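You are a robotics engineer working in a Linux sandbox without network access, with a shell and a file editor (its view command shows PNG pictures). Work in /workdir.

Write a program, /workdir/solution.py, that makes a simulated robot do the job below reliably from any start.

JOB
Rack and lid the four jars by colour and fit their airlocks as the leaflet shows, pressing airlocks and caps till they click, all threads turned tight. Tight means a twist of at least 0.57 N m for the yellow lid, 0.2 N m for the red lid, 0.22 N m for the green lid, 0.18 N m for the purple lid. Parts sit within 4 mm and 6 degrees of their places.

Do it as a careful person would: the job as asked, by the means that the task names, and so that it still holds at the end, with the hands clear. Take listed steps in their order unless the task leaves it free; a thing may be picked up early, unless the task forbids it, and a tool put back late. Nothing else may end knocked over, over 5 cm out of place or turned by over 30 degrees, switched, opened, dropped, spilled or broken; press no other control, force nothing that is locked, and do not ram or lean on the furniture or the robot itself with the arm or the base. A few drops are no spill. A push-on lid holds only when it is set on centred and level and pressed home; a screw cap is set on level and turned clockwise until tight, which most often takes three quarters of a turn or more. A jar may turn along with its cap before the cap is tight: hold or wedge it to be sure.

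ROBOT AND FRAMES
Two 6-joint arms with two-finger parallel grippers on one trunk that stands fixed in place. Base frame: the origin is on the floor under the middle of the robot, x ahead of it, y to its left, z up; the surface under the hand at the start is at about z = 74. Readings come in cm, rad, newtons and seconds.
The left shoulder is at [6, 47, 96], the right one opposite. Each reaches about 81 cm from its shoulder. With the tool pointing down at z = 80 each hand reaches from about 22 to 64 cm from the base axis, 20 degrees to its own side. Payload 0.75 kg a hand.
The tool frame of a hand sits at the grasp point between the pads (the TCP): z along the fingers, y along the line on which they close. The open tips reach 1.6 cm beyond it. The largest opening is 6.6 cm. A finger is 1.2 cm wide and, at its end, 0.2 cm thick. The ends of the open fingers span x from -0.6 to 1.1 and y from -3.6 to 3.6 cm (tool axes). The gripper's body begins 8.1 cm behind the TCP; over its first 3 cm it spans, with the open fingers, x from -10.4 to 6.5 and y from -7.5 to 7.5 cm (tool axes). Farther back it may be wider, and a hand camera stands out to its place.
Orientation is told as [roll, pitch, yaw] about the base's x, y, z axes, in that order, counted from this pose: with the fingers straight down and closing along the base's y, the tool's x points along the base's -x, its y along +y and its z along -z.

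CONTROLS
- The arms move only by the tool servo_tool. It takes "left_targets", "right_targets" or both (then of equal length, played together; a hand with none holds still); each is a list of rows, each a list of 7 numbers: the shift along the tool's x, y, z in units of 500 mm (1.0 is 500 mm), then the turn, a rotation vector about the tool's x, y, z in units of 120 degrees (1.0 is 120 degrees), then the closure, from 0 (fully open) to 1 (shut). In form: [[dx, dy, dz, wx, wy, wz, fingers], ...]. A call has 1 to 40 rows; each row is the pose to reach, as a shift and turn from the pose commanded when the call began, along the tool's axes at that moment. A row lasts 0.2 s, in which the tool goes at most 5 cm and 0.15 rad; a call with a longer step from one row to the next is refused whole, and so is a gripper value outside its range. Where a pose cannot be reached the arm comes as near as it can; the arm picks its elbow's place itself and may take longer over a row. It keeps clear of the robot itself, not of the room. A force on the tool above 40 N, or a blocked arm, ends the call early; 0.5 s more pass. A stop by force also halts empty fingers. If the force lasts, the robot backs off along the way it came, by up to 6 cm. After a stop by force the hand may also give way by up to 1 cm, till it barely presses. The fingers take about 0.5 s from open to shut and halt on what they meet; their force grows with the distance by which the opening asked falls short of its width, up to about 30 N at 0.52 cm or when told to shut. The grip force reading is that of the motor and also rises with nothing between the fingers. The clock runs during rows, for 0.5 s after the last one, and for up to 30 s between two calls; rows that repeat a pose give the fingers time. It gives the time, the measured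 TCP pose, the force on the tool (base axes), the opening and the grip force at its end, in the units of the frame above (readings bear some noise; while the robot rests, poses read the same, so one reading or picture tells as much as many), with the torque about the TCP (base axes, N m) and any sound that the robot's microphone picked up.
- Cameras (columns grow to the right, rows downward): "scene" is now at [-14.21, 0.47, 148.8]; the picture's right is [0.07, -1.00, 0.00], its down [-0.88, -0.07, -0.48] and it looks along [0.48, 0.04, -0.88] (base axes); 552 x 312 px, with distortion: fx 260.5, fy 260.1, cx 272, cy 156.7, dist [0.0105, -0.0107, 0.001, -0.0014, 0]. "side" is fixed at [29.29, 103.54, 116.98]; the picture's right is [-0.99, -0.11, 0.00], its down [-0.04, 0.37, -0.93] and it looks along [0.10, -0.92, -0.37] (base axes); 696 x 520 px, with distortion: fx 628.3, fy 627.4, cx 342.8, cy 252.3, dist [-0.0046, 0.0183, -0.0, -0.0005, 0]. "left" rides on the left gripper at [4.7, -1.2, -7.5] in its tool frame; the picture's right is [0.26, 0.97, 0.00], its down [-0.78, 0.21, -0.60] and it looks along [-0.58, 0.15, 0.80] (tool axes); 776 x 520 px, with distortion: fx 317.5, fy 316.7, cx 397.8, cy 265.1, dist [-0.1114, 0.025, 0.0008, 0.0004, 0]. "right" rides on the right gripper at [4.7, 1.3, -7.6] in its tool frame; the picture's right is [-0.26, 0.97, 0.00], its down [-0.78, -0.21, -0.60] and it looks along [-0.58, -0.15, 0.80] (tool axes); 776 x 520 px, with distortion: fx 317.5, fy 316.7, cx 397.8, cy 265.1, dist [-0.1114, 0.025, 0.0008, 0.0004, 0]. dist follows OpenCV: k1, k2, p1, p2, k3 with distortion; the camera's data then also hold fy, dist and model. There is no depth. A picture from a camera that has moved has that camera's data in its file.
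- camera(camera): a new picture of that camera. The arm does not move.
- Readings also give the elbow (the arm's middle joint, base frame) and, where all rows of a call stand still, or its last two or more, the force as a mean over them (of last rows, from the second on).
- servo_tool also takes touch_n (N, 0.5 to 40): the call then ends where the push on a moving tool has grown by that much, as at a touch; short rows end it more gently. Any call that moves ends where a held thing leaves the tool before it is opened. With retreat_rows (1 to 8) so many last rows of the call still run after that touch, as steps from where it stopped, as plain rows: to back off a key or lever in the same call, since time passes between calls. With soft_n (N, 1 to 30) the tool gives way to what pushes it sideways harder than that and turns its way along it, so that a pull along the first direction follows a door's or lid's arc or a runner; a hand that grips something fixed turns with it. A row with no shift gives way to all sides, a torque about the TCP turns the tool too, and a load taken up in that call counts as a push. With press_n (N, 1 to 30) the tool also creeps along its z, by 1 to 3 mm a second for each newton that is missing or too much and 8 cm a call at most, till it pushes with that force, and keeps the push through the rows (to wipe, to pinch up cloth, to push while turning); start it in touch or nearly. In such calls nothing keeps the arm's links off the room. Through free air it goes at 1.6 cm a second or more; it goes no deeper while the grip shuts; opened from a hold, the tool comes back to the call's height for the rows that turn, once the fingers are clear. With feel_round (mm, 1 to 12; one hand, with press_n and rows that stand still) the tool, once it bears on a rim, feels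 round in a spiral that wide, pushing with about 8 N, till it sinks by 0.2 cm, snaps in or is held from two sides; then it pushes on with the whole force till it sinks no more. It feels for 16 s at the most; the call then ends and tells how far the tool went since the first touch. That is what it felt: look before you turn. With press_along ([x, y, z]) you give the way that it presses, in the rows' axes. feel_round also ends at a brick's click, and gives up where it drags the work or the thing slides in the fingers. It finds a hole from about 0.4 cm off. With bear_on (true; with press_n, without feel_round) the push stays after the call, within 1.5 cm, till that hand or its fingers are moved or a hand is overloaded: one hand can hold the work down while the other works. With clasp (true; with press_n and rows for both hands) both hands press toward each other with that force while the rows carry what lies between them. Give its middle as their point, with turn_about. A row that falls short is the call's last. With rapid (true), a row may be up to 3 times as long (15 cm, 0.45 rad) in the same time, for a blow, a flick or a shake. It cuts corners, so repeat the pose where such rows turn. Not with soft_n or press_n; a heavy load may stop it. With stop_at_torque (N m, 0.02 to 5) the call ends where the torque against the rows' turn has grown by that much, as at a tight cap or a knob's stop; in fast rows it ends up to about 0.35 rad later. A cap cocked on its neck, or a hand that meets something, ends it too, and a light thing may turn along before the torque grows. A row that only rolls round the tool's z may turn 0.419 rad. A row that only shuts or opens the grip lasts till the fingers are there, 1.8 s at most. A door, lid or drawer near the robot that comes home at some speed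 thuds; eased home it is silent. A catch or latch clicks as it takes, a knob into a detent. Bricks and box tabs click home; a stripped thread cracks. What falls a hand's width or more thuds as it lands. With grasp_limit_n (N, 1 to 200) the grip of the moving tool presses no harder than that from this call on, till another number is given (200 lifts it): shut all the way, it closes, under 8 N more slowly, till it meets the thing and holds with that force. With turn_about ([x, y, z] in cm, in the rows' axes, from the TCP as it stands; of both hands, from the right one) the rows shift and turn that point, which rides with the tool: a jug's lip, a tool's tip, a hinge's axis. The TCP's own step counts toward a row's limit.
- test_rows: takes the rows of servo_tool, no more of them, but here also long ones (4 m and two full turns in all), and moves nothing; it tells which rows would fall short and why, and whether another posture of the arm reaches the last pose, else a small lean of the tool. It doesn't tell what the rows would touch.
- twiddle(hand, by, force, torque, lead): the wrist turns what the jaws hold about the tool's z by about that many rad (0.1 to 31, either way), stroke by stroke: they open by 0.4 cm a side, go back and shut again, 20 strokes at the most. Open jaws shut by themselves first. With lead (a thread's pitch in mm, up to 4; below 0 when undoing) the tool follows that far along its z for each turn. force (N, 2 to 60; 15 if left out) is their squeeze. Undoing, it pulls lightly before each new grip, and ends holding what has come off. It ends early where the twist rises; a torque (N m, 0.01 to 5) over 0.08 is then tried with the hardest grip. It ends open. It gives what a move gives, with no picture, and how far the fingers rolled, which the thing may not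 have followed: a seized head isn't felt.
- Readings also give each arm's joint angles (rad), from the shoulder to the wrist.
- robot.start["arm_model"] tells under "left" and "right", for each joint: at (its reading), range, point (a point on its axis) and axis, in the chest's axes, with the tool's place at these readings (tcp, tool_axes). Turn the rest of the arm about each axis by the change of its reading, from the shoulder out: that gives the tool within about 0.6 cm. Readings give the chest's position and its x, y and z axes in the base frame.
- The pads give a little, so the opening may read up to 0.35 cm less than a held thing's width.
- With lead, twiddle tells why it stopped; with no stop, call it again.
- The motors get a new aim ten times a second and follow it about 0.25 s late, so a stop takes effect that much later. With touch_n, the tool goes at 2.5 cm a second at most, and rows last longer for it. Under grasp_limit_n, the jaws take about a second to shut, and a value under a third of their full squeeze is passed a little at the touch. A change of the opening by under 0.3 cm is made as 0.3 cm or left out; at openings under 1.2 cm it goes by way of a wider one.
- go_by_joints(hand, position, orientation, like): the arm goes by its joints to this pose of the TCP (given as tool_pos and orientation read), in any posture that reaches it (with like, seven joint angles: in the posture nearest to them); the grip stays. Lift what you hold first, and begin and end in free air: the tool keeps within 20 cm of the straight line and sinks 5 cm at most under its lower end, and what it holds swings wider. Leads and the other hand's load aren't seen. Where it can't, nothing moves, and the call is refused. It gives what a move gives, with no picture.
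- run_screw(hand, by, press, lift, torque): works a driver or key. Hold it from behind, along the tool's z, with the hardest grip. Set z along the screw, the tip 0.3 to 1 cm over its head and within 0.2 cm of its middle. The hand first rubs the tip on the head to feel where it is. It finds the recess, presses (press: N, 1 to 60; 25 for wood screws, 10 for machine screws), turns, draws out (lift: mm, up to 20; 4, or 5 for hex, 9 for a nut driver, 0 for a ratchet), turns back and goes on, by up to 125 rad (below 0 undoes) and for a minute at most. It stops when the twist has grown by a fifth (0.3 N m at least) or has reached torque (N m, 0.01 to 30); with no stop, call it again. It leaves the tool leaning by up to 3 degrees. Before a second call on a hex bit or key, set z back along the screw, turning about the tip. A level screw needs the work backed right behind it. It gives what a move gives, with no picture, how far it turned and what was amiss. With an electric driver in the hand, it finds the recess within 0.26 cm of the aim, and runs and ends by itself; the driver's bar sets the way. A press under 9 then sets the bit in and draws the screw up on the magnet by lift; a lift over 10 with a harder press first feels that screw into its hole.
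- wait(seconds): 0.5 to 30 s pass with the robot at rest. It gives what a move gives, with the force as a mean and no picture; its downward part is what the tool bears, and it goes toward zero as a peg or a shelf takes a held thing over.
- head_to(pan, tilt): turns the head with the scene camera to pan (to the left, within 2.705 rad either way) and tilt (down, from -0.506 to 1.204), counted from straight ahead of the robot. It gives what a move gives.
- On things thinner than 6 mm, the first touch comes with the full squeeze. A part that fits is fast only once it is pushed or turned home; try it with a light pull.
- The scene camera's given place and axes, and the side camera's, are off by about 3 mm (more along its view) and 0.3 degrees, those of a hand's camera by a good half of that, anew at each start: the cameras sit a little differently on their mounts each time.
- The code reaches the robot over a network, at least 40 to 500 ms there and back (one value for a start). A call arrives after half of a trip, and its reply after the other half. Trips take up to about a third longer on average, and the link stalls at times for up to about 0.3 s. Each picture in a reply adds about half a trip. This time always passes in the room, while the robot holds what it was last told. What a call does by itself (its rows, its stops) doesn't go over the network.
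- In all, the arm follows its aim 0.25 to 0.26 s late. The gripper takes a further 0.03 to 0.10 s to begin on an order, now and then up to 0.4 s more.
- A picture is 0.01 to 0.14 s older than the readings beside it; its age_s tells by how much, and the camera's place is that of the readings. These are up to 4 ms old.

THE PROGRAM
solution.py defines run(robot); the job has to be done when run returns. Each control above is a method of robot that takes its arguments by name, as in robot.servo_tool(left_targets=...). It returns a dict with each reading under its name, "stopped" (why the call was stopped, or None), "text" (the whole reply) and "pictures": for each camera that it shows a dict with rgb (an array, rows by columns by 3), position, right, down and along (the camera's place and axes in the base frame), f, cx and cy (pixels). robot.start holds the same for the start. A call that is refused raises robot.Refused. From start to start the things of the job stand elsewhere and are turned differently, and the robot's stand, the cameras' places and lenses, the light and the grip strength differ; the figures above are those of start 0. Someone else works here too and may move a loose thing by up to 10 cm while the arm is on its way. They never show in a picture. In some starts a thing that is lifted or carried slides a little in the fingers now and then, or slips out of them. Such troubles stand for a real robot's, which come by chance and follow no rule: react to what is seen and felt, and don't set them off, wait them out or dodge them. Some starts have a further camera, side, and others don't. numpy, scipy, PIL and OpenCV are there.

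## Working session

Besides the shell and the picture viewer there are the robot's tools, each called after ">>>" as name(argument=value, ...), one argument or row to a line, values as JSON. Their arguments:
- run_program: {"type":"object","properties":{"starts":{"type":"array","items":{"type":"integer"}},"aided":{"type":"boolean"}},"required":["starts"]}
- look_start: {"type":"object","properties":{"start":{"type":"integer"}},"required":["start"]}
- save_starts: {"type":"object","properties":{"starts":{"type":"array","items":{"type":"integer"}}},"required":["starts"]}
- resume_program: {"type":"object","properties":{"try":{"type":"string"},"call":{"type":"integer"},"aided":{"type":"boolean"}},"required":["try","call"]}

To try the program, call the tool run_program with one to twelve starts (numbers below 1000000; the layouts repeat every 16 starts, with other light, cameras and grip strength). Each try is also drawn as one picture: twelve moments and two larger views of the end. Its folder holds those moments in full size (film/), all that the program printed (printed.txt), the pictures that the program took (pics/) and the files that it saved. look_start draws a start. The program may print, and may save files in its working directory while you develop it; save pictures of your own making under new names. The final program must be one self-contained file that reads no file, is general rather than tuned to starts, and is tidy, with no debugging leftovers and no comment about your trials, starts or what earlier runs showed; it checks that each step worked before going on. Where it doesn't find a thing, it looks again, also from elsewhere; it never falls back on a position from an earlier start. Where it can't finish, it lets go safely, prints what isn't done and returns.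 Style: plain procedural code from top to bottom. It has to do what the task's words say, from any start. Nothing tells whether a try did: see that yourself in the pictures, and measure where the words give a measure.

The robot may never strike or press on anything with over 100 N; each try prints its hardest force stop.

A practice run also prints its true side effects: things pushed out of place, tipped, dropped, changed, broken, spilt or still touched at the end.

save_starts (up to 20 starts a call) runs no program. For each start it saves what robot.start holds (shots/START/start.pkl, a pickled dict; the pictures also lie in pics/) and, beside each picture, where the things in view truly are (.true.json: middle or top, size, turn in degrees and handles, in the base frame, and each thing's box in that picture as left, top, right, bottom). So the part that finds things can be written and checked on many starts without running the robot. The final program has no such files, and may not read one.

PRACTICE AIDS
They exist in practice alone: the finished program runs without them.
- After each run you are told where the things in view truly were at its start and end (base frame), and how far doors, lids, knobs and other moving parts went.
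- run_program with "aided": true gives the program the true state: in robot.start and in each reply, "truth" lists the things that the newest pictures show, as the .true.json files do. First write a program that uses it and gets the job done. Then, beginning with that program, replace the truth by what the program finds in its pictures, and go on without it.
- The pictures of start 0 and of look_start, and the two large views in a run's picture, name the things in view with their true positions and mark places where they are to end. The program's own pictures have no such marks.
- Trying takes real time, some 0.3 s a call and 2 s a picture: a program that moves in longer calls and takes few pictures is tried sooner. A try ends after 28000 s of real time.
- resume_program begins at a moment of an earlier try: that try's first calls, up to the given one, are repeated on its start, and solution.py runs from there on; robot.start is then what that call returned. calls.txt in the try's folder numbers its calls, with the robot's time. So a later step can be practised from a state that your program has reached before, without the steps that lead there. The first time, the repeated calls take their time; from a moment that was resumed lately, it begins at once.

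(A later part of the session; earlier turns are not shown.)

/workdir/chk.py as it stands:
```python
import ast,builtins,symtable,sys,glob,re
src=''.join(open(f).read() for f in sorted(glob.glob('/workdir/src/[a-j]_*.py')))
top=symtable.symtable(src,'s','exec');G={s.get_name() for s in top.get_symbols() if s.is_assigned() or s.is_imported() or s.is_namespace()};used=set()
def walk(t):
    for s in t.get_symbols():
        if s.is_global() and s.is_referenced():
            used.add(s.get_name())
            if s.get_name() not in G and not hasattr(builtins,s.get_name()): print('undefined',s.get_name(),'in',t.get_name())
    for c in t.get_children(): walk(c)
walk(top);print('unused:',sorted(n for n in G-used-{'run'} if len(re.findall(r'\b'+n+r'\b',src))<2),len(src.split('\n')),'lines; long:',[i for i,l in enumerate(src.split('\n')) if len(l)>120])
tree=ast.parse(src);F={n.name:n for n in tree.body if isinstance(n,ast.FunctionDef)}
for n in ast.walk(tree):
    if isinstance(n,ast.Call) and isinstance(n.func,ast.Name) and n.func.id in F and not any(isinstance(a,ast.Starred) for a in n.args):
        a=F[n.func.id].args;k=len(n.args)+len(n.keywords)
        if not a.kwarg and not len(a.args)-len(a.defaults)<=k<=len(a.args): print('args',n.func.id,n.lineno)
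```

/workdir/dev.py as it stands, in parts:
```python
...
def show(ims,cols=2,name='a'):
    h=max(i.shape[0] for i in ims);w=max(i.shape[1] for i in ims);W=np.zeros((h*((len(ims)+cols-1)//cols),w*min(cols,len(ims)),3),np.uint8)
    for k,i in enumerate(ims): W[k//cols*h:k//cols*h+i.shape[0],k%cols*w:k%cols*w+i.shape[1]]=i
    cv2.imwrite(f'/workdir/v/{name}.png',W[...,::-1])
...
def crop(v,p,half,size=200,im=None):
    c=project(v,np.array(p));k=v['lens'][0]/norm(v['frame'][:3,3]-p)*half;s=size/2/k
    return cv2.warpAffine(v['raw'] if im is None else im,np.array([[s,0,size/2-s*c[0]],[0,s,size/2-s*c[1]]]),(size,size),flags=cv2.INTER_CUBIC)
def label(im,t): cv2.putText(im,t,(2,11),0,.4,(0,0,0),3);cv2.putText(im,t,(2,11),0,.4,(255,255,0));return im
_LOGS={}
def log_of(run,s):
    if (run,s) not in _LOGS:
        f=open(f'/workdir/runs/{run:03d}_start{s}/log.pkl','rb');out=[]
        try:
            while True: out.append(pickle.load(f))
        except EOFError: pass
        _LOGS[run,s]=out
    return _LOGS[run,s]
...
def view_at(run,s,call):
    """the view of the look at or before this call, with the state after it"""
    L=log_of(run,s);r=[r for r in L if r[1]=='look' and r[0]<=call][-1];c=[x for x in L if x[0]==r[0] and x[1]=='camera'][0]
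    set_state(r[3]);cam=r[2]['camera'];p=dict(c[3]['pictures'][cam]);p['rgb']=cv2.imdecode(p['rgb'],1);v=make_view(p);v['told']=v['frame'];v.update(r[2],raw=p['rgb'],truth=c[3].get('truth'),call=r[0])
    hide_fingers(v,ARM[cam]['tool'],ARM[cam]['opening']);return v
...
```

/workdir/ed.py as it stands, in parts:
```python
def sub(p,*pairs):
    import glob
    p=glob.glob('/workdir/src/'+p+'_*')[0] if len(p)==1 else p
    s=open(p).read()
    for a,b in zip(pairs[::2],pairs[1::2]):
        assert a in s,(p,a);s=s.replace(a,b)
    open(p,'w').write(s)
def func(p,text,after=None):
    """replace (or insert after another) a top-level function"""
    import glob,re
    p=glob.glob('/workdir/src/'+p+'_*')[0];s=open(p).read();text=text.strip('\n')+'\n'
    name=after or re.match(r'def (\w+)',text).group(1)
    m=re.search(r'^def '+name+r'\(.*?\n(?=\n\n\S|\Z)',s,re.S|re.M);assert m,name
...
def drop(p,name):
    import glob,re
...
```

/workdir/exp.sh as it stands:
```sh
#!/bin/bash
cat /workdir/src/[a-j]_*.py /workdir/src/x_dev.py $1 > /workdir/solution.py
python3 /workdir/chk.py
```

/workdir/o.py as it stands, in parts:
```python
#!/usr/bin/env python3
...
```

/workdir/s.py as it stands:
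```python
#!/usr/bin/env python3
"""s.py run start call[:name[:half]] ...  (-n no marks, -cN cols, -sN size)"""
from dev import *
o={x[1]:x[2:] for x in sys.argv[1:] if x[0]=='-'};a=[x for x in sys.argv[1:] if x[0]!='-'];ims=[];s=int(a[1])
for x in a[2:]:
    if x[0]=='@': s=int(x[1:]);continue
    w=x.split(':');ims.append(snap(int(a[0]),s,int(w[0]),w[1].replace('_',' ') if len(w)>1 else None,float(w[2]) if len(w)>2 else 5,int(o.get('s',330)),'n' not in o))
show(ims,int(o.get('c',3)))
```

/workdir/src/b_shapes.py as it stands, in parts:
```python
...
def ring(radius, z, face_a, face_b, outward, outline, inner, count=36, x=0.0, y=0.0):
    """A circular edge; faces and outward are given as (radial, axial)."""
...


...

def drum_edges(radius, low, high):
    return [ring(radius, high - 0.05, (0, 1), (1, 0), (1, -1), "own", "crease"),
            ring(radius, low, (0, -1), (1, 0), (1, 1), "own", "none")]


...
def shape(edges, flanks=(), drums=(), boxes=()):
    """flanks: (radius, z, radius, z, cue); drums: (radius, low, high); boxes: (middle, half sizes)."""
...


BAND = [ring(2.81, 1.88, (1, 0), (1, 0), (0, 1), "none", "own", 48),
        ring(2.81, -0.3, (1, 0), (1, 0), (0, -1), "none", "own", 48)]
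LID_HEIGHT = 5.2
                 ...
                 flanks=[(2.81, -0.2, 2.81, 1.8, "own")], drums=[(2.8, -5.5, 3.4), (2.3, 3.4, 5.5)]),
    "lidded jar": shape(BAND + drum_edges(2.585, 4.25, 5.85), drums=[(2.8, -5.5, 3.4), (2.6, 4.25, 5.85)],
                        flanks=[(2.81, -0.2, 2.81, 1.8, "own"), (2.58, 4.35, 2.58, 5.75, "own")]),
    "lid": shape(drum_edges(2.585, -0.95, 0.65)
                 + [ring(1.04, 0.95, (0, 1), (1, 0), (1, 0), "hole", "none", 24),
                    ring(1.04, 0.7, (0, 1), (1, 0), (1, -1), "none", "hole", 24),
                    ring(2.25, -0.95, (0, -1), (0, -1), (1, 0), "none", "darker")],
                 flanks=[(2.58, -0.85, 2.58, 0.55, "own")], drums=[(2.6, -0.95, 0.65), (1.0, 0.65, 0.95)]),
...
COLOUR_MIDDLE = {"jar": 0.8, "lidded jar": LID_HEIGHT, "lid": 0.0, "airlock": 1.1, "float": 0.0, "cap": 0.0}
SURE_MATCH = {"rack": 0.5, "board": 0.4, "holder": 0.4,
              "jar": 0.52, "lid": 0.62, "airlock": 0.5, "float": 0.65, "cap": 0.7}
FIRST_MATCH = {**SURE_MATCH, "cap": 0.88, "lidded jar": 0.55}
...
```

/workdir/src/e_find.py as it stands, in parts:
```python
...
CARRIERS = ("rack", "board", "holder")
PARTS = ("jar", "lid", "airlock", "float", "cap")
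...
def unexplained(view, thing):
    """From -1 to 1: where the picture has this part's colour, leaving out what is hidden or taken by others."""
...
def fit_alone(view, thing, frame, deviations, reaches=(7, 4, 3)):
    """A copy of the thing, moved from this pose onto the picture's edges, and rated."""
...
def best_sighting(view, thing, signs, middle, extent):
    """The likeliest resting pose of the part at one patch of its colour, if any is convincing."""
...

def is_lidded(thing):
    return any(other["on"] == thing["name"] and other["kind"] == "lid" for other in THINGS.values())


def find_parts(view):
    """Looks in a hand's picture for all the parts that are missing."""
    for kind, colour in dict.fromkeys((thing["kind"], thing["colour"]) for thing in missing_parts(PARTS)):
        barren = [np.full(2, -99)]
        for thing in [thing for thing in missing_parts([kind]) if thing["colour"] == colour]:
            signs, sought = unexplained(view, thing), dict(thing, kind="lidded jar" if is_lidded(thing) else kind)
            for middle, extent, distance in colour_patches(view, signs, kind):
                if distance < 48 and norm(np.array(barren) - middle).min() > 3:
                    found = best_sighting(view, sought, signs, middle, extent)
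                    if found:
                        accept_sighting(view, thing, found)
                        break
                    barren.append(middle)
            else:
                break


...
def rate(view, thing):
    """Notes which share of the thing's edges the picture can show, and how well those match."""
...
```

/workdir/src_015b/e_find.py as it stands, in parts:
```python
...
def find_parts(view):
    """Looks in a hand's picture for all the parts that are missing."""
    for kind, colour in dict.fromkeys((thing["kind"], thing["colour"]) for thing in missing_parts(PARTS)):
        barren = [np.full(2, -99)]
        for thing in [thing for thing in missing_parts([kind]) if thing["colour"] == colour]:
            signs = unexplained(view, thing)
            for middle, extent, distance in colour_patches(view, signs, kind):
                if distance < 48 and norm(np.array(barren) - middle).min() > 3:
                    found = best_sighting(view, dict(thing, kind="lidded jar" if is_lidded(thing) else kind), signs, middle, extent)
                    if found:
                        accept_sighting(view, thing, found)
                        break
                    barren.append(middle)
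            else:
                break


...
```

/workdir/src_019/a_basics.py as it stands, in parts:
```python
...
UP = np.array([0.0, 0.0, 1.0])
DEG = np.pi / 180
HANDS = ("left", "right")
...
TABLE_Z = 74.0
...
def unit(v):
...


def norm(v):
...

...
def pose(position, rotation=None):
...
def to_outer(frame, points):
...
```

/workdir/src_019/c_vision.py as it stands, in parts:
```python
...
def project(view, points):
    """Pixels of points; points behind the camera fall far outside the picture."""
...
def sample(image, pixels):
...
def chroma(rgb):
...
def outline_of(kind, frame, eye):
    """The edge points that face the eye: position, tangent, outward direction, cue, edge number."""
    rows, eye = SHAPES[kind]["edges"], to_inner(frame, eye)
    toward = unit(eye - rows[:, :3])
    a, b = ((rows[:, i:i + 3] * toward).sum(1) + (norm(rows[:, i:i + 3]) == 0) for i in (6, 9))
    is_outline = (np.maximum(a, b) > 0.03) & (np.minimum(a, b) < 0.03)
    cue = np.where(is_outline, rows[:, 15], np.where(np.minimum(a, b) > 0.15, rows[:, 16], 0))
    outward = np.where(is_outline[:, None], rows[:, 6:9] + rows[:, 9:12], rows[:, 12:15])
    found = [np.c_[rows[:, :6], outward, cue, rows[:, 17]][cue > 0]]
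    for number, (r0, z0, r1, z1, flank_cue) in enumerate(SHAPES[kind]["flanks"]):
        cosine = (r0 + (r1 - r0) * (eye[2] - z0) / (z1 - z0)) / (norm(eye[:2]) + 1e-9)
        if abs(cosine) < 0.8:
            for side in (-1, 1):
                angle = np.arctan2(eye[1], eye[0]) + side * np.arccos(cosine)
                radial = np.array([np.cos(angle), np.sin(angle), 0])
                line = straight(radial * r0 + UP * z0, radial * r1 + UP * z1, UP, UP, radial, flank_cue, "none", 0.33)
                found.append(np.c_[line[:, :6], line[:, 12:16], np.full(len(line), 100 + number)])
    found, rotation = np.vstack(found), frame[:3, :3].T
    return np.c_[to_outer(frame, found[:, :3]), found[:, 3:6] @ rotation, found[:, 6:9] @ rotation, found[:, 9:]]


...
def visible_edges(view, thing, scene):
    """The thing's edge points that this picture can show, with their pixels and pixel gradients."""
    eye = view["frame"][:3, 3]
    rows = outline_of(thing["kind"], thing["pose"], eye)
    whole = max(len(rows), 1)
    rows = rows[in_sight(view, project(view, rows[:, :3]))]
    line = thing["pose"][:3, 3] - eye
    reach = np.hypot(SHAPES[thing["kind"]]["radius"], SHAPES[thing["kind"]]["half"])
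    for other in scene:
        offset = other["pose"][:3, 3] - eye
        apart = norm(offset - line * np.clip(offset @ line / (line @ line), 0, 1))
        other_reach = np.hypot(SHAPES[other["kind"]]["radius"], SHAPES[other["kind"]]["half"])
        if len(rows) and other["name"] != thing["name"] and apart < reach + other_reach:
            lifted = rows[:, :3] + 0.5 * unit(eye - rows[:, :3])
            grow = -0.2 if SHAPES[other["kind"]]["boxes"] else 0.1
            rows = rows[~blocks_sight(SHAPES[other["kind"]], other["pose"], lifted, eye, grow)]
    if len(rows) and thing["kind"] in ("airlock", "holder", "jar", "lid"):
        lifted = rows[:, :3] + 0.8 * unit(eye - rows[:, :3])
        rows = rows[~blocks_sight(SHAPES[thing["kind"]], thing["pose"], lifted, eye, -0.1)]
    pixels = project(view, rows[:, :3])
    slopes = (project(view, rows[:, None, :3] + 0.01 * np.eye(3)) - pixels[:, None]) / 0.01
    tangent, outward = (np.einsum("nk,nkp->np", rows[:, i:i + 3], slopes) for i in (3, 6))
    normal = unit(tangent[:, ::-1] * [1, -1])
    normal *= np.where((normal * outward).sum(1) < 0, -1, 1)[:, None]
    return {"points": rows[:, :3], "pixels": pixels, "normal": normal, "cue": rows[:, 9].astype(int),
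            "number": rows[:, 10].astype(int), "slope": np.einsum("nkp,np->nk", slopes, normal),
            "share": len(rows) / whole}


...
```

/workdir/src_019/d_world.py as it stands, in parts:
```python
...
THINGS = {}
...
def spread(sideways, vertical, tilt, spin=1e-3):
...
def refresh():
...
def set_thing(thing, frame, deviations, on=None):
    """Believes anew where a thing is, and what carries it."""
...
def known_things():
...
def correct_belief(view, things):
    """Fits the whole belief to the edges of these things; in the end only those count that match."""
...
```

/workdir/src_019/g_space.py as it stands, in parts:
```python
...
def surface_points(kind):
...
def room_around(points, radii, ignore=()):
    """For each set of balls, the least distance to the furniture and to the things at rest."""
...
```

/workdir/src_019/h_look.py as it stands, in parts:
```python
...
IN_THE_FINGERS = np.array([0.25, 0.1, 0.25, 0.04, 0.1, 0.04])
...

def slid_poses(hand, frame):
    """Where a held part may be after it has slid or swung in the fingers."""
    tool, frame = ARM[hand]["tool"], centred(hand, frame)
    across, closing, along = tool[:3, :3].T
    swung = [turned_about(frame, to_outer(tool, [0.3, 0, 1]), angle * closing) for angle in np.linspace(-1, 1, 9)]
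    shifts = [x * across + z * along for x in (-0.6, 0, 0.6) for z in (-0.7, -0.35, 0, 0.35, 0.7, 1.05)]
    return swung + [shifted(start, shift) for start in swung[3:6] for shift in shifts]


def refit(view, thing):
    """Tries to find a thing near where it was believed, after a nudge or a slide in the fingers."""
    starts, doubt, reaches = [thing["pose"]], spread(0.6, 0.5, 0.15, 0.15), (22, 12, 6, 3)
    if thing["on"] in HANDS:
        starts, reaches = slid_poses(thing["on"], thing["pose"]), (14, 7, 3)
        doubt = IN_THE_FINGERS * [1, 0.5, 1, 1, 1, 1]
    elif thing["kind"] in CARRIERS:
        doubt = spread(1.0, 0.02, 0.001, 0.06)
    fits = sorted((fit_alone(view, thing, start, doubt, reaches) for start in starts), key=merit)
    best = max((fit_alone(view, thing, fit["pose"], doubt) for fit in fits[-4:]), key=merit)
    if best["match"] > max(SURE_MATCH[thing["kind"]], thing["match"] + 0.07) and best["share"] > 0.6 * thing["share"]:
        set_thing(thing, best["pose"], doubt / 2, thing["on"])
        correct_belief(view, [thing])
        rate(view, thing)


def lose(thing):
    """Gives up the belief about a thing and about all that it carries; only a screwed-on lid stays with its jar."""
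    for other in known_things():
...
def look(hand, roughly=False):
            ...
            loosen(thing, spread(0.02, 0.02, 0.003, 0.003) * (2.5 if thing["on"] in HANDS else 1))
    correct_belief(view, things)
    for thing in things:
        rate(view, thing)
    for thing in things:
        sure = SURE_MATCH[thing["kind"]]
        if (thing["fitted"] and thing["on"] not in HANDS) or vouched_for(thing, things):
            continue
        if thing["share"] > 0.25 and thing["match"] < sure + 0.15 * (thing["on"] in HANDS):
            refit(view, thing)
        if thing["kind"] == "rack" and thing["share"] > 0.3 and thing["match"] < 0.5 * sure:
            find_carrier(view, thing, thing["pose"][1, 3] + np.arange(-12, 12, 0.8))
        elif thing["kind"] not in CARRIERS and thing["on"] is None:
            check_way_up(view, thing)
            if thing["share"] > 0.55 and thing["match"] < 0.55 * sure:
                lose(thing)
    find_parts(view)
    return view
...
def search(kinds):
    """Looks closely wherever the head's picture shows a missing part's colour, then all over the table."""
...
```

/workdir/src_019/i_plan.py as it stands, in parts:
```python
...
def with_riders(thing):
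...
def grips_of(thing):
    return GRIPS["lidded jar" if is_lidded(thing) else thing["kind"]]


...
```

```bash
cd /workdir && cat > /tmp/e3.py <<'EOF'
from ed import *
sub('c','''        if len(rows) and other["name"] != thing["name"] and apart < reach + other_reach:''',
'''        itself = thing["name"] in (other["name"], thing["kind"] == "lidded jar" and other["on"])
        if len(rows) and not itself and apart < reach + other_reach:''',
'''("airlock", "holder", "jar", "lid"):''','''("airlock", "holder", "jar", "lid", "lidded jar"):''')
func('e','''
def as_a_whole(thing):
    """A copy of the thing whose shape takes in the lid that is screwed on it."""
    return dict(thing, kind="lidded jar" if is_lidded(thing) else thing["kind"])
''',after='is_lidded')
sub('e','''            signs, sought = unexplained(view, thing), dict(thing, kind="lidded jar" if is_lidded(thing) else kind)
''','''            signs = unexplained(view, thing)
''','best_sighting(view, sought, signs','best_sighting(view, as_a_whole(thing), signs')
sub('i','''GRIPS["lidded jar" if is_lidded(thing) else thing["kind"]]''','''GRIPS[as_a_whole(thing)["kind"]]''')
func('h','''
def has_sunk(thing):
    """Whether a part in this pose would reach into what it rests on."""
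    points = to_outer(thing["pose"], surface_points(thing["kind"]))
    parts = [other["name"] for other in known_things() if other["kind"] in PARTS]
    return thing["kind"] not in CARRIERS and min(room_around(points, 0, parts), points[:, 2].min() - TABLE_Z) < -0.45
''',after='slid_poses')
func('h','''
def refit(view, thing):
    """Tries to find a thing near where it was believed, after a nudge or a slide in the fingers."""
    whole = rate(view, as_a_whole(thing))
    starts, doubt, reaches = [thing["pose"]], spread(0.6, 0.5, 0.15, 0.15), (22, 12, 6, 3)
    if thing["on"] in HANDS:
        starts, reaches = slid_poses(thing["on"], thing["pose"]), (14, 7, 3)
        doubt = IN_THE_FINGERS * [1, 0.5, 1, 1, 1, 1]
    elif thing["kind"] in CARRIERS:
        doubt = spread(1.0, 0.02, 0.001, 0.06)
    fits = sorted((fit_alone(view, whole, start, doubt, reaches) for start in starts), key=merit)
    best = max((fit_alone(view, whole, fit["pose"], doubt) for fit in fits[-4:]), key=merit)
    better = best["match"] > max(SURE_MATCH[whole["kind"]], whole["match"] + 0.07)
    if better and best["share"] > 0.6 * whole["share"] and (thing["on"] or not has_sunk(best)):
        set_thing(thing, best["pose"], doubt / 2, thing["on"])
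        correct_belief(view, [THINGS[name] for name in with_riders(thing)])
        rate(view, thing)
''')
sub('b','''SURE_MATCH = {"rack": 0.5, "board": 0.4, "holder": 0.4,
''','''SURE_MATCH = {"rack": 0.5, "board": 0.4, "holder": 0.4, "lidded jar": 0.65,
''')
EOF
PYTHONPATH=/workdir python3 /tmp/e3.py; ./exp.sh; cat > t58.py <<'EOF'
exec(open("dev.py").read())
ims=[]
for run,s in ((19,208),(19,213),(19,219),(16,112),(16,117),(16,120),(16,113)):
    L=log_of(run,s);prev=None
    for r in L:
        if r[1]=='look':
            for n,t in r[3]['THINGS'].items():
                if t['kind']=='jar' and t['on']==r[2]['camera'] and r[3]['THINGS'][n[:-3]+'lid']['on']==n and (run,s,n,round(t['pose'][2,2],1)) != prev:
                    prev=(run,s,n,round(t['pose'][2,2],1))
                    v=view_at(run,s,r[0]);t=THINGS[n];lid=THINGS[n[:-3]+'lid'];loc=t['local'][:3,3].copy()
                    if norm(loc[:2])>.5: t['local']=pose([.05,0,6.2],np.diag([1.,-1,-1]));refresh()
                    rate(v,t);rate(v,lid);w=rate(v,as_a_whole(t));p=t['local'][:3,3].copy()
                    line='%d %d %s jar %.2f/%.2f lid %.2f/%.2f whole %.2f/%.2f'%(s,r[0],n,t['match'],t['share'],lid['match'],lid['share'],w['match'],w['share'])
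                    refit(v,t)
                    if norm(loc[:2])>.5 or norm(t['local'][:3,3]-p)>0: print(line,loc,p,t['local'][:3,3],'%.2f'%rate(v,as_a_whole(t))['match'])
    _LOGS.clear()
EOF
OMP_NUM_THREADS=1 python3 t58.py
```

```text
unused: [] 2337 lines; long: []
208 290 yellow jar jar 0.00/0.25 lid 0.91/0.88 whole 0.67/0.85 [-0.13  0.02  6.41] [-0.13  0.02  6.41] [-0.51  0.02  6.45] 0.54
208 347 red jar jar 0.09/0.59 lid 0.86/0.86 whole 0.61/0.85 [-0.17  0.02  6.44] [-0.17  0.02  6.44] [-1.06  0.01  6.54] 0.30
208 405 green jar jar 0.12/0.47 lid 0.77/0.82 whole 0.52/0.80 [-0.32  0.01  6.29] [-0.32  0.01  6.29] [-1.33  0.02  6.41] 0.22
208 444 purple jar jar 0.01/0.45 lid 0.41/0.80 whole 0.15/0.80 [0.81 0.02 6.35] [0.05 0.   6.2 ] [-1.66 -0.01  6.5 ] 0.32
208 467 purple jar jar 0.13/0.55 lid 0.47/0.78 whole 0.26/0.77 [0.81 0.02 6.56] [0.05 0.   6.2 ] [0.05 0.   6.2 ] 0.26
208 628 purple jar jar 0.00/0.67 lid 0.04/0.91 whole 0.00/0.89 [1.44 0.05 1.73] [0.05 0.   6.2 ] [0.05 0.   6.2 ] 0.00
208 631 purple jar jar 0.04/0.64 lid 0.01/0.81 whole 0.02/0.81 [1.44 0.04 1.71] [0.05 0.   6.2 ] [0.05 0.   6.2 ] 0.02
213 297 yellow jar jar 0.24/0.41 lid 0.19/0.82 whole 0.26/0.81 [ 0.79 -0.02  6.54] [0.05 0.   6.2 ] [0.05 0.   6.2 ] 0.26
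213 317 yellow jar jar 0.23/0.29 lid 0.96/0.83 whole 0.67/0.85 [-0.04 -0.02  6.47] [-0.04 -0.02  6.47] [-0.91  0.    6.49] 0.83
213 350 red jar jar 0.17/0.42 lid 0.88/0.82 whole 0.63/0.81 [0.06 0.04 6.38] [0.06 0.04 6.38] [-1.34  0.01  6.5 ] 0.72
213 372 red jar jar 0.19/0.29 lid 0.93/0.81 whole 0.68/0.79 [0.04 0.04 6.4 ] [0.04 0.04 6.4 ] [-1.17  0.    6.5 ] 0.75
213 430 green jar jar 0.00/0.25 lid 0.89/0.81 whole 0.63/0.77 [ 0.04 -0.01  6.55] [ 0.04 -0.01  6.55] [-0.6   0.03  6.67] 0.33
213 488 purple jar jar 0.00/0.25 lid 0.83/0.76 whole 0.54/0.73 [-0.04 -0.01  6.47] [-0.04 -0.01  6.47] [-0.67  0.01  6.57] 0.37
219 335 yellow jar jar 0.46/0.40 lid 0.87/0.87 whole 0.69/0.87 [-0.16  0.02  6.49] [-0.16  0.02  6.49] [-1.13  0.03  6.53] 0.77
219 490 purple jar jar 0.02/0.47 lid 0.12/0.81 whole 0.10/0.79 [0.79 0.01 6.88] [0.05 0.   6.2 ] [0.05 0.   6.2 ] 0.10
112 292 yellow jar jar 0.00/0.60 lid 0.95/0.86 whole 0.66/0.85 [-0.3  -0.02  6.42] [-0.3  -0.02  6.42] [-0.86  0.    6.52] 0.32
112 327 red jar jar 0.00/0.42 lid 0.87/0.85 whole 0.63/0.82 [-0.12 -0.02  6.38] [-0.12 -0.02  6.38] [-0.67  0.04  6.49] 0.43
112 345 red jar jar 0.00/0.83 lid 0.85/0.86 whole 0.56/0.84 [-0.16 -0.03  6.33] [-0.16 -0.03  6.33] [-0.6   0.01  6.41] 0.44
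112 400 green jar jar 0.00/0.94 lid 0.83/0.81 whole 0.47/0.77 [-0.07 -0.01  6.48] [-0.07 -0.01  6.48] [-0.64  0.01  6.62] 0.31
112 437 purple jar jar 0.06/0.40 lid 0.18/0.78 whole 0.07/0.76 [0.84 0.09 6.53] [0.05 0.   6.2 ] [0.05 0.   6.2 ] 0.07
117 312 yellow jar jar 0.23/0.40 lid 0.27/0.84 whole 0.33/0.83 [ 0.6  -0.13  6.4 ] [0.05 0.   6.2 ] [0.05 0.   6.2 ] 0.33
117 331 yellow jar jar 0.00/0.25 lid 0.94/0.85 whole 0.68/0.82 [-0.04 -0.    6.43] [-0.04 -0.    6.43] [-0.67  0.01  6.49] 0.34
117 365 red jar jar 0.10/0.43 lid 0.84/0.82 whole 0.59/0.80 [ 0.06 -0.01  6.38] [ 0.06 -0.01  6.38] [-1.3   0.02  6.48] 0.70
117 384 red jar jar 0.01/0.60 lid 0.94/0.82 whole 0.66/0.79 [-0.02 -0.05  6.37] [-0.02 -0.05  6.37] [-1.22  0.01  6.46] 0.80
117 442 green jar jar 0.00/0.60 lid 0.93/0.79 whole 0.63/0.76 [ 0.15 -0.06  6.29] [ 0.15 -0.06  6.29] [-1.01  0.    6.38] 0.84
117 479 purple jar jar 0.07/0.42 lid 0.15/0.80 whole 0.16/0.78 [ 0.93 -0.17  6.46] [0.05 0.   6.2 ] [0.05 0.   6.2 ] 0.16
117 499 purple jar jar 0.00/0.83 lid 0.79/0.78 whole 0.56/0.73 [ 0.12 -0.06  6.45] [ 0.12 -0.06  6.45] [-1.11 -0.01  6.56] 0.72
120 338 yellow jar jar 0.00/0.38 lid 0.31/0.85 whole 0.24/0.82 [ 0.73 -0.04  6.69] [0.05 0.   6.2 ] [0.05 0.   6.2 ] 0.24
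120 360 yellow jar jar 0.00/0.75 lid 0.92/0.89 whole 0.63/0.86 [-0.11  0.09  6.43] [-0.11  0.09  6.43] [-0.96  0.02  6.59] 0.27
120 396 red jar jar 0.01/0.42 lid 0.84/0.88 whole 0.60/0.85 [-0.11  0.04  6.4 ] [-0.11  0.04  6.4 ] [-1.09  0.03  6.42] 0.36
120 415 red jar jar 0.01/1.00 lid 0.92/0.86 whole 0.60/0.82 [-0.13  0.04  6.31] [-0.13  0.04  6.31] [-1.07  0.02  6.43] 0.78
120 473 green jar jar 0.00/0.96 lid 0.80/0.79 whole 0.46/0.77 [-0.14  0.09  6.36] [-0.14  0.09  6.36] [-1.22  0.01  6.53] 0.62
120 512 purple jar jar 0.00/0.41 lid 0.36/0.85 whole 0.19/0.83 [0.74 0.21 6.43] [0.05 0.   6.2 ] [0.05 0.   6.2 ] 0.19
120 532 purple jar jar 0.12/0.62 lid 0.78/0.78 whole 0.49/0.76 [-0.13  0.1   6.39] [-0.13  0.1   6.39] [-1.17 -0.    6.52] 0.18
113 405 yellow jar jar 0.00/1.00 lid 0.94/0.93 whole 0.64/0.90 [-0.25  0.07  6.43] [-0.25  0.07  6.43] [-0.5   0.03  6.49] 0.58
113 460 red jar jar 0.00/1.00 lid 0.91/0.90 whole 0.60/0.90 [0.09 0.11 6.4 ] [0.09 0.11 6.4 ] [-1.22  0.    6.51] 0.77
113 522 green jar jar 0.13/0.56 lid 0.36/0.84 whole 0.33/0.82 [0.71 0.25 6.49] [0.05 0.   6.2 ] [0.05 0.   6.2 ] 0.33
113 560 purple jar jar 0.01/0.39 lid 0.63/0.81 whole 0.38/0.78 [0.   0.06 6.42] [0.   0.06 6.42] [-1.45 -0.    6.82] 0.40
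```

```bash
cd /workdir && cat > /tmp/e4.py <<'EOF'
from ed import *
sub('b','''BAND = [ring(2.81, 1.88, (1, 0), (1, 0), (0, 1), "none", "own", 48),
        ring(2.81, -0.3, (1, 0), (1, 0), (0, -1), "none", "own", 48)]''','''BAND = [ring(2.81, 1.88, (1, 0), (1, -0.12), (0, 1), "none", "own", 48),
        ring(2.81, -0.3, (1, 0), (1, -0.12), (0, -1), "none", "own", 48)]''',
'''shape(BAND + drum_edges(2.585, 4.25, 5.85), drums=[(2.8, -5.5, 3.4), (2.6, 4.25, 5.85)],''','''shape(BAND + lid_edges(LID_HEIGHT), drums=[(2.8, -5.5, 3.4), (2.6, 4.25, 5.85), (1.0, 5.85, 6.15)],''',
'''shape(drum_edges(2.585, -0.95, 0.65)
                 + [ring(1.04, 0.95, (0, 1), (1, 0), (1, 0), "hole", "none", 24),
                    ring(1.04, 0.7, (0, 1), (1, 0), (1, -1), "none", "hole", 24),
                    ring(2.25, -0.95, (0, -1), (0, -1), (1, 0), "none", "darker")],''','''shape(lid_edges(0) + [ring(2.25, -0.95, (0, -1), (0, -1), (1, 0), "none", "darker")],''')
func('b','''
def lid_edges(z):
    return [ring(2.585, z + 0.6, (0, 1), (1, 0), (1, -1), "own", "crease"),
            ring(2.585, z - 0.95, (0, -1), (1, 0), (1, 1), "own", "none"),
            ring(1.04, z + 0.95, (0, 1), (1, 0), (1, 0), "hole", "none", 24),
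            ring(1.04, z + 0.7, (0, 1), (1, 0), (1, -1), "none", "hole", 24)]
''',after='drum_edges')
drop('b','drum_edges')
EOF
PYTHONPATH=/workdir python3 /tmp/e4.py; ./exp.sh; cat > t58.py <<'EOF'
exec(open("dev.py").read())
from collections import Counter
for run,s in ((19,208),(19,213),(19,219),(16,112),(16,117),(16,120),(16,113)):
    L=log_of(run,s);prev=None
    for r in L:
        if r[1]=='look' and r[0]<600:
            for n,t in r[3]['THINGS'].items():
                if t['kind']=='jar' and t['on']==r[2]['camera'] and r[3]['THINGS'][n[:-3]+'lid']['on']==n and (run,s,n,round(t['pose'][2,2],1)) != prev:
                    prev=(run,s,n,round(t['pose'][2,2],1))
                    v=view_at(run,s,r[0]);t=THINGS[n];lid=THINGS[n[:-3]+'lid']
                    rate(v,t);rate(v,lid);w=rate(v,as_a_whole(t));p=t['local'][:3,3].copy();e=visible_edges(v,t,known_things())
                    line='%d %d %s jar %.2f %s lid %.2f whole %.2f/%.2f'%(s,r[0],n[0],t['match'],dict(Counter(e['number'].tolist())),lid['match'],w['match'],w['share'])
                    refit(v,t)
                    if norm(p[:2])>.5 or norm(t['local'][:3,3]-p)>0 or t['share']: print(line,p,t['local'][:3,3],'%.2f'%rate(v,as_a_whole(t))['match'])
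    _LOGS.clear()
EOF
OMP_NUM_THREADS=1 python3 t58.py
```

```text
unused: [] 2336 lines; long: []
208 271 y jar 0.00 {2: 8, 100: 12} lid 0.60 whole 0.51/0.92 [-0.08 -0.02  6.36] [-0.08 -0.02  6.36] 0.51
208 290 y jar 0.00 {100: 12} lid 0.91 whole 0.75/0.89 [-0.13  0.02  6.41] [-0.13  0.02  6.41] 0.75
208 326 r jar 0.00 {2: 6, 100: 12} lid 0.86 whole 0.72/0.87 [-0.16 -0.02  6.46] [-0.16 -0.02  6.46] 0.72
208 347 r jar 0.00 {2: 15, 100: 12} lid 0.86 whole 0.71/0.88 [-0.17  0.02  6.44] [-0.17  0.02  6.44] 0.71
208 384 g jar 0.00 {2: 4, 100: 12} lid 0.69 whole 0.58/0.85 [-0.23 -0.01  6.28] [-0.23 -0.01  6.28] 0.58
208 405 g jar 0.00 {2: 9, 100: 12} lid 0.77 whole 0.64/0.85 [-0.32  0.01  6.29] [-0.32  0.01  6.29] 0.64
208 444 p jar 0.85 {2: 14} lid 0.00 whole 0.00/0.88 [0.81 0.02 6.35] [0.81 0.02 6.35] 0.00
208 467 p jar 0.77 {2: 16} lid 0.02 whole 0.02/0.86 [0.81 0.02 6.56] [0.81 0.02 6.56] 0.02
213 297 y jar 0.91 {2: 14} lid 0.01 whole 0.01/0.90 [ 0.79 -0.02  6.54] [ 0.79 -0.02  6.54] 0.01
213 317 y jar 0.07 {100: 12} lid 0.96 whole 0.69/0.88 [-0.04 -0.02  6.47] [ 0.05 -0.04  6.42] 0.75
213 350 r jar 0.00 {2: 5, 100: 12} lid 0.88 whole 0.73/0.85 [0.06 0.04 6.38] [0.06 0.04 6.38] 0.73
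213 372 r jar 0.02 {100: 12} lid 0.93 whole 0.76/0.84 [0.04 0.04 6.4 ] [0.04 0.04 6.4 ] 0.76
213 408 g jar 0.00 {2: 5, 100: 12} lid 0.68 whole 0.57/0.84 [ 0.14 -0.    6.49] [ 0.14 -0.    6.49] 0.57
213 430 g jar 0.00 {100: 12} lid 0.89 whole 0.74/0.83 [ 0.04 -0.01  6.55] [ 0.04 -0.01  6.55] 0.74
213 465 p jar 0.00 {2: 6, 100: 12} lid 0.67 whole 0.55/0.80 [0.06 0.02 6.43] [0.06 0.02 6.43] 0.55
213 488 p jar 0.00 {100: 12} lid 0.83 whole 0.68/0.80 [-0.04 -0.01  6.47] [-0.04 -0.01  6.47] 0.68
219 312 y jar 0.00 {2: 5, 100: 12} lid 0.67 whole 0.56/0.89 [-0.17 -0.04  6.42] [-0.17 -0.04  6.42] 0.56
219 335 y jar 0.00 {100: 12} lid 0.87 whole 0.74/0.89 [-0.16  0.02  6.49] [-0.16  0.02  6.49] 0.74
219 372 r jar 0.06 {2: 5, 100: 12} lid 0.75 whole 0.64/0.86 [-0.13 -0.02  6.46] [-0.13 -0.02  6.46] 0.64
219 396 r jar 0.07 {100: 12} lid 0.77 whole 0.66/0.86 [-0.16 -0.02  6.49] [-0.16 -0.02  6.49] 0.66
219 432 g jar 0.00 {2: 4, 100: 12} lid 0.65 whole 0.54/0.84 [-0.1  -0.02  6.29] [-0.1  -0.02  6.29] 0.54
219 452 g jar 0.00 {2: 9, 100: 12} lid 0.83 whole 0.68/0.84 [-0.18 -0.02  6.31] [-0.18 -0.02  6.31] 0.68
219 490 p jar 0.73 {2: 17} lid 0.00 whole 0.00/0.88 [0.79 0.01 6.88] [0.79 0.01 6.88] 0.00
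219 515 p jar 0.00 {2: 10, 100: 12} lid 0.66 whole 0.57/0.82 [ 0.17 -0.03  6.57] [ 0.17 -0.03  6.57] 0.57
112 274 y jar 0.00 {2: 8, 100: 12} lid 0.66 whole 0.55/0.88 [-0.26 -0.02  6.43] [-0.26 -0.02  6.43] 0.55
112 292 y jar 0.00 {2: 17, 100: 12} lid 0.95 whole 0.75/0.89 [-0.3  -0.02  6.42] [-0.3  -0.02  6.42] 0.75
112 327 r jar 0.00 {2: 8, 100: 12} lid 0.87 whole 0.73/0.87 [-0.12 -0.02  6.38] [-0.12 -0.02  6.38] 0.73
112 345 r jar 0.00 {2: 28, 100: 12} lid 0.85 whole 0.66/0.88 [-0.16 -0.03  6.33] [-0.16 -0.03  6.33] 0.66
112 379 g jar 0.00 {2: 5, 100: 12} lid 0.68 whole 0.57/0.87 [-0.01 -0.02  6.52] [-0.01 -0.02  6.52] 0.57
112 400 g jar 0.00 {2: 33, 100: 12} lid 0.83 whole 0.61/0.83 [-0.07 -0.01  6.48] [-0.03 -0.02  6.49] 0.63
112 437 p jar 0.91 {2: 13} lid 0.01 whole 0.01/0.89 [0.84 0.09 6.53] [0.84 0.09 6.53] 0.01
112 455 p jar 0.00 {2: 32, 100: 12} lid 0.68 whole 0.44/0.83 [-0.    0.03  6.38] [-0.    0.03  6.38] 0.44
117 312 y jar 0.85 {2: 15} lid 0.02 whole 0.02/0.89 [ 0.6  -0.13  6.4 ] [ 0.6  -0.13  6.4 ] 0.02
117 331 y jar 0.00 {100: 12} lid 0.94 whole 0.77/0.87 [-0.04 -0.    6.43] [-0.04 -0.    6.43] 0.77
117 365 r jar 0.02 {2: 7, 100: 12} lid 0.84 whole 0.71/0.85 [ 0.06 -0.01  6.38] [ 0.06 -0.01  6.38] 0.71
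117 384 r jar 0.01 {2: 17, 100: 12} lid 0.94 whole 0.75/0.85 [-0.02 -0.05  6.37] [-0.02 -0.05  6.37] 0.75
117 420 g jar 0.05 {2: 8, 100: 12} lid 0.74 whole 0.63/0.83 [ 0.24 -0.02  6.3 ] [ 0.24 -0.02  6.3 ] 0.63
117 442 g jar 0.00 {2: 17, 100: 12} lid 0.93 whole 0.74/0.82 [ 0.15 -0.06  6.29] [ 0.15 -0.06  6.29] 0.74
117 479 p jar 0.80 {2: 14} lid 0.03 whole 0.03/0.85 [ 0.93 -0.17  6.46] [ 0.93 -0.17  6.46] 0.03
117 499 p jar 0.00 {2: 28, 100: 12} lid 0.79 whole 0.62/0.80 [ 0.12 -0.06  6.45] [ 0.12 -0.06  6.45] 0.62
120 338 y jar 0.99 {2: 13} lid 0.01 whole 0.01/0.91 [ 0.73 -0.04  6.69] [ 0.73 -0.04  6.69] 0.01
120 360 y jar 0.00 {2: 24, 100: 12} lid 0.92 whole 0.71/0.89 [-0.11  0.09  6.43] [-0.11  0.05  6.45] 0.74
120 396 r jar 0.01 {2: 8, 100: 12} lid 0.84 whole 0.70/0.89 [-0.11  0.04  6.4 ] [-0.11  0.04  6.4 ] 0.70
120 415 r jar 0.01 {2: 36, 100: 12} lid 0.92 whole 0.68/0.87 [-0.13  0.04  6.31] [-0.11  0.01  6.33] 0.71
120 451 g jar 0.00 {2: 7, 100: 12} lid 0.68 whole 0.56/0.83 [-0.12  0.09  6.44] [-0.12  0.09  6.44] 0.56
120 473 g jar 0.00 {2: 34, 100: 12} lid 0.80 whole 0.59/0.83 [-0.14  0.09  6.36] [-0.14  0.03  6.38] 0.59
120 512 p jar 0.91 {2: 12} lid 0.00 whole 0.00/0.88 [0.74 0.21 6.43] [0.74 0.21 6.43] 0.00
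120 532 p jar 0.00 {2: 16, 100: 12} lid 0.78 whole 0.60/0.81 [-0.13  0.1   6.39] [-0.13  0.1   6.39] 0.60
113 381 y jar 0.00 {2: 8, 100: 12} lid 0.66 whole 0.57/0.95 [-0.01  0.03  6.56] [-0.01  0.03  6.56] 0.57
113 405 y jar 0.00 {2: 36, 100: 12} lid 0.94 whole 0.69/0.93 [-0.25  0.07  6.43] [-0.28  0.03  6.47] 0.73
113 443 r jar 0.01 {2: 9, 100: 12} lid 0.75 whole 0.64/0.90 [0.04 0.06 6.48] [0.04 0.06 6.48] 0.64
113 460 r jar 0.00 {2: 36, 100: 12} lid 0.91 whole 0.68/0.93 [0.09 0.11 6.4 ] [0.07 0.05 6.42] 0.73
113 501 g jar 0.00 {2: 7, 100: 12} lid 0.67 whole 0.55/0.87 [-0.06  0.11  6.43] [-0.06  0.11  6.43] 0.55
113 522 g jar 0.38 {2: 32} lid 0.02 whole 0.02/0.89 [0.71 0.25 6.49] [0.71 0.25 6.49] 0.02
113 560 p jar 0.01 {2: 6, 100: 12} lid 0.63 whole 0.52/0.83 [0.   0.06 6.42] [0.   0.06 6.42] 0.52
113 583 p jar 0.00 {2: 19, 100: 12} lid 0.77 whole 0.59/0.83 [-0.01  0.02  6.37] [-0.01  0.02  6.37] 0.59
```

```bash
cd /workdir && cat > /tmp/e5.py <<'EOF'
from ed import *
sub('c','''            lifted = rows[:, :3] + 0.5 * unit(eye - rows[:, :3])
''','''            lifted = rows[:, :3] + 0.5 * unit(eye - rows[:, :3]) * (other["on"] != thing["name"])
''','''        if abs(cosine) < 0.8:''','''        if abs(cosine) < 0.8 and ("jar" not in kind or unit(eye)[2] < 0.91):''')
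sub('h','''        if thing["share"] > 0.25 and thing["match"] < sure + 0.15 * (thing["on"] in HANDS):
''','''        if is_lidded(thing) or (thing["share"] > 0.25 and thing["match"] < sure + 0.15 * (thing["on"] in HANDS)):
''')
EOF
PYTHONPATH=/workdir python3 /tmp/e5.py; ./exp.sh; OMP_NUM_THREADS=1 python3 t58.py | head -20; ./o.py 19 219 676 700 -l | cut -c1-170;  ./s.py 19 219 687:float_1:6 689:float_1:6 -n
```

```text
unused: [] 2336 lines; long: []
208 444 p jar 0.00 {} lid 0.00 whole 0.00/0.86 [0.81 0.02 6.35] [0.81 0.02 6.35] 0.00
208 467 p jar 0.00 {} lid 0.02 whole 0.02/0.84 [0.81 0.02 6.56] [0.81 0.02 6.56] 0.02
213 297 y jar 0.00 {} lid 0.01 whole 0.01/0.90 [ 0.79 -0.02  6.54] [ 0.79 -0.02  6.54] 0.01
213 317 y jar 0.00 {} lid 0.96 whole 0.82/0.89 [-0.04 -0.02  6.47] [ 0.05 -0.03  6.43] 0.88
219 490 p jar 0.00 {} lid 0.00 whole 0.00/0.88 [0.79 0.01 6.88] [0.79 0.01 6.88] 0.00
112 292 y jar 0.00 {} lid 0.95 whole 0.90/0.89 [-0.3  -0.02  6.42] [-0.25 -0.03  6.42] 0.94
112 345 r jar 0.00 {} lid 0.85 whole 0.78/0.88 [-0.16 -0.03  6.33] [-0.11 -0.04  6.33] 0.81
112 400 g jar 0.00 {} lid 0.83 whole 0.72/0.83 [-0.07 -0.01  6.48] [-0.04 -0.03  6.49] 0.74
112 437 p jar 0.00 {} lid 0.01 whole 0.01/0.88 [0.84 0.09 6.53] [0.84 0.09 6.53] 0.01
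112 455 p jar 0.00 {} lid 0.68 whole 0.50/0.83 [-0.    0.03  6.38] [-0.03  0.02  6.42] 0.53
117 312 y jar 0.00 {} lid 0.02 whole 0.02/0.89 [ 0.6  -0.13  6.4 ] [ 0.6  -0.13  6.4 ] 0.02
117 479 p jar 0.00 {} lid 0.03 whole 0.03/0.85 [ 0.93 -0.17  6.46] [ 0.93 -0.17  6.46] 0.03
120 338 y jar 0.00 {} lid 0.01 whole 0.01/0.91 [ 0.73 -0.04  6.69] [ 0.73 -0.04  6.69] 0.01
120 360 y jar 0.00 {} lid 0.92 whole 0.85/0.88 [-0.11  0.09  6.43] [-0.13  0.04  6.46] 0.88
120 415 r jar 0.00 {} lid 0.92 whole 0.80/0.86 [-0.13  0.04  6.31] [-0.12  0.01  6.33] 0.85
120 451 g jar 0.00 {} lid 0.68 whole 0.66/0.84 [-0.12  0.09  6.44] [-0.41  0.11  6.6 ] 0.71
120 473 g jar 0.00 {} lid 0.80 whole 0.71/0.84 [-0.14  0.09  6.36] [-0.14  0.03  6.38] 0.72
120 512 p jar 0.00 {} lid 0.00 whole 0.00/0.86 [0.74 0.21 6.43] [0.74 0.21 6.43] 0.00
120 532 p jar 0.00 {} lid 0.78 whole 0.72/0.82 [-0.13  0.1   6.39] [-0.13  0.08  6.4 ] 0.73
113 405 y jar 0.00 {} lid 0.94 whole 0.80/0.90 [-0.25  0.07  6.43] [-0.29  0.02  6.48] 0.86
676 1110 look r float 1(32.7,21.4,96.2) t0 m0.99 s0.45 err(-0.02,0.01,-0.12) T1 rack m0.00 in(0.75,-0.04,1.52)
678 1112 look r float 1(32.7,21.4,95.2) t0 m0.99 s0.51 err(-0.07,0.01,-0.12) T1 rack m0.00 in(0.75,-0.04,1.53)
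684 1119 look r float 1(32.6,21.5,93.5) t0 m0.00 s0.00 err(-0.03,-0.05,-0.05) T0 rack m0.00 in(0.75,-0.04,1.53)
684 1119 <enter = True
687 1122 look r float 1(32.8,21.6,90.1) t0 m0.00 s0.00 err(0.11,0.09,-0.05) T0 rack m0.00
687 1122 <float_is_in right float 1(32.8,21.6,90.1) t0 m0.00 s0.00 err(0.11,0.09,-0.05) T0 @airlock 1(32.7,21.5,93.7) t0 = False
687 1122 >fit_one float
687 1122 <best_grasp float 1(32.8,21.6,90.1) t0 m0.00 s0.00 err(0.11,0.09,-0.05) T0 = grasp left g0 sl25 c0.8 o4.2
687 1122 <best_grasp float 2(41.4,-16.2,76.7) t1 m0.00 s0.00 err(0.08,0.05,-0.02) T0 = grasp right g0 sl55 c12.5 o4.2
687 1122 <best_grasp float 3(25.0,-29.4,75.0) t92 m0.00 s0.00 err(0.14,-0.15,-0.08) T90 = grasp right g0 sl-120 c21.7 o4.2
687 1122 <best_grasp float 4(54.3,-37.6,75.7) t1 m0.86 s0.63 err(0.08,0.07,0.00) T0 = grasp right g0 sl55 c12.3 o4.2
687 1122 >bring float 1(32.8,21.6,90.1) t0 m0.00 s0.00 err(0.11,0.09,-0.05) T0 @airlock 1(32.8,21.6,93.7) t0 
687 1122 <best_grasp float 1(32.8,21.6,90.1) t0 m0.00 s0.00 err(0.11,0.09,-0.05) T0 = grasp left g0 sl25 c0.8 o4.2
691 1135 look l float 1(32.8,21.6,90.1) t0 m0.00 s0.00 err(0.14,0.14,-0.05) T0 rack m0.87
693 1136 look l float 1(32.8,21.6,90.1) t0 m0.00 s0.00 err(0.15,0.17,-0.05) T0 rack m0.91
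696 1141 shut False 3.0 32.4
699 1144 look l float 1(32.8,21.6,90.1) t0 m0.00 s0.00 err(-0.25,0.08,-0.05) T0 rack m0.87
699 1144 <pick float 1(32.8,21.6,90.1) t0 m0.00 s0.00 err(-0.25,0.08,-0.05) T0 = None
699 1144 >fit_one float
699 1144 <best_grasp float 1(32.8,21.6,90.1) t0 m0.00 s0.00 err(-0.25,0.08,-0.05) T0 = grasp left g0 sl35 c1.4 o4.2
699 1144 <best_grasp float 2(41.4,-16.2,76.7) t1 m0.00 s0.00 err(0.12,0.13,-0.02) T0 = grasp right g0 sl55 c12.5 o4.2
699 1144 <best_grasp float 3(25.0,-29.4,75.0) t92 m0.00 s0.00 err(0.18,-0.05,-0.08) T90 = grasp right g0 sl-120 c21.7 o4.2
699 1144 <best_grasp float 4(54.3,-37.6,75.7) t1 m0.86 s0.63 err(0.12,0.15,0.00) T0 = grasp right g0 sl55 c12.3 o4.2
699 1144 >bring float 1(32.8,21.6,90.1) t0 m0.00 s0.00 err(-0.25,0.08,-0.05) T0 @airlock 1(32.7,21.6,93.7) t0 
699 1144 <best_grasp float 1(32.8,21.6,90.1) t0 m0.00 s0.00 err(-0.25,0.08,-0.05) T0 = grasp left g0 sl35 c1.4 o4.2
```

```bash
cd /workdir && cat > /tmp/e6.py <<'EOF'
from ed import *
sub('h','''        if is_lidded(thing) or (thing["share"] > 0.25 and thing["match"] < sure + 0.15 * (thing["on"] in HANDS)):
            refit(view, thing)
''','''        refit(view, thing)
''','''    whole = rate(view, as_a_whole(thing))
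''','''    whole = rate(view, as_a_whole(thing))
    if whole["share"] < 0.25 or whole["match"] > SURE_MATCH[whole["kind"]] + 0.15 * (thing["on"] in HANDS):
        return
''','"""Tries to find a thing near where it was believed, after a nudge or a slide in the fingers."""','"""Tries to find a thing that matches badly close by, as after a nudge or a slide in the fingers."""')
EOF
PYTHONPATH=/workdir python3 /tmp/e6.py; ./exp.sh; cat > t59.py <<'EOF'
exec(open("dev.py").read())
import re
ims=[]
for d in sorted(glob.glob('runs/019_start*')):
    run,s=int(d[5:8]),int(d.split('start')[1])
    for l in open(d+'/out.txt'):
        if '<float_is_in' in l and len(ims)<48:
            c=int(l.split()[0]);a=re.search(r'@(airlock \d)',l).group(1);v=view_at(run,s,c);m=to_outer(THINGS[a]['pose'],4.5*UP)
            red, blue = chroma(sample(v["rgb"], project(v, m - np.c_[[1.35, 2, 2.6]] * UP)))
            e=unit(v['frame'][:3,3]-m)
            ims.append(label(crop(v,m-1.5*UP,4,150)[::-1,::-1].copy(),f'{s}:{c} {l.split()[-1][0]} {(blue-red).max():.2f} {np.arccos(e[2])/DEG:.0f}'))
    _LOGS.clear()
show(ims,10)
EOF
OMP_NUM_THREADS=1 python3 t59.py
```

```text
unused: [] 2337 lines; long: []
```

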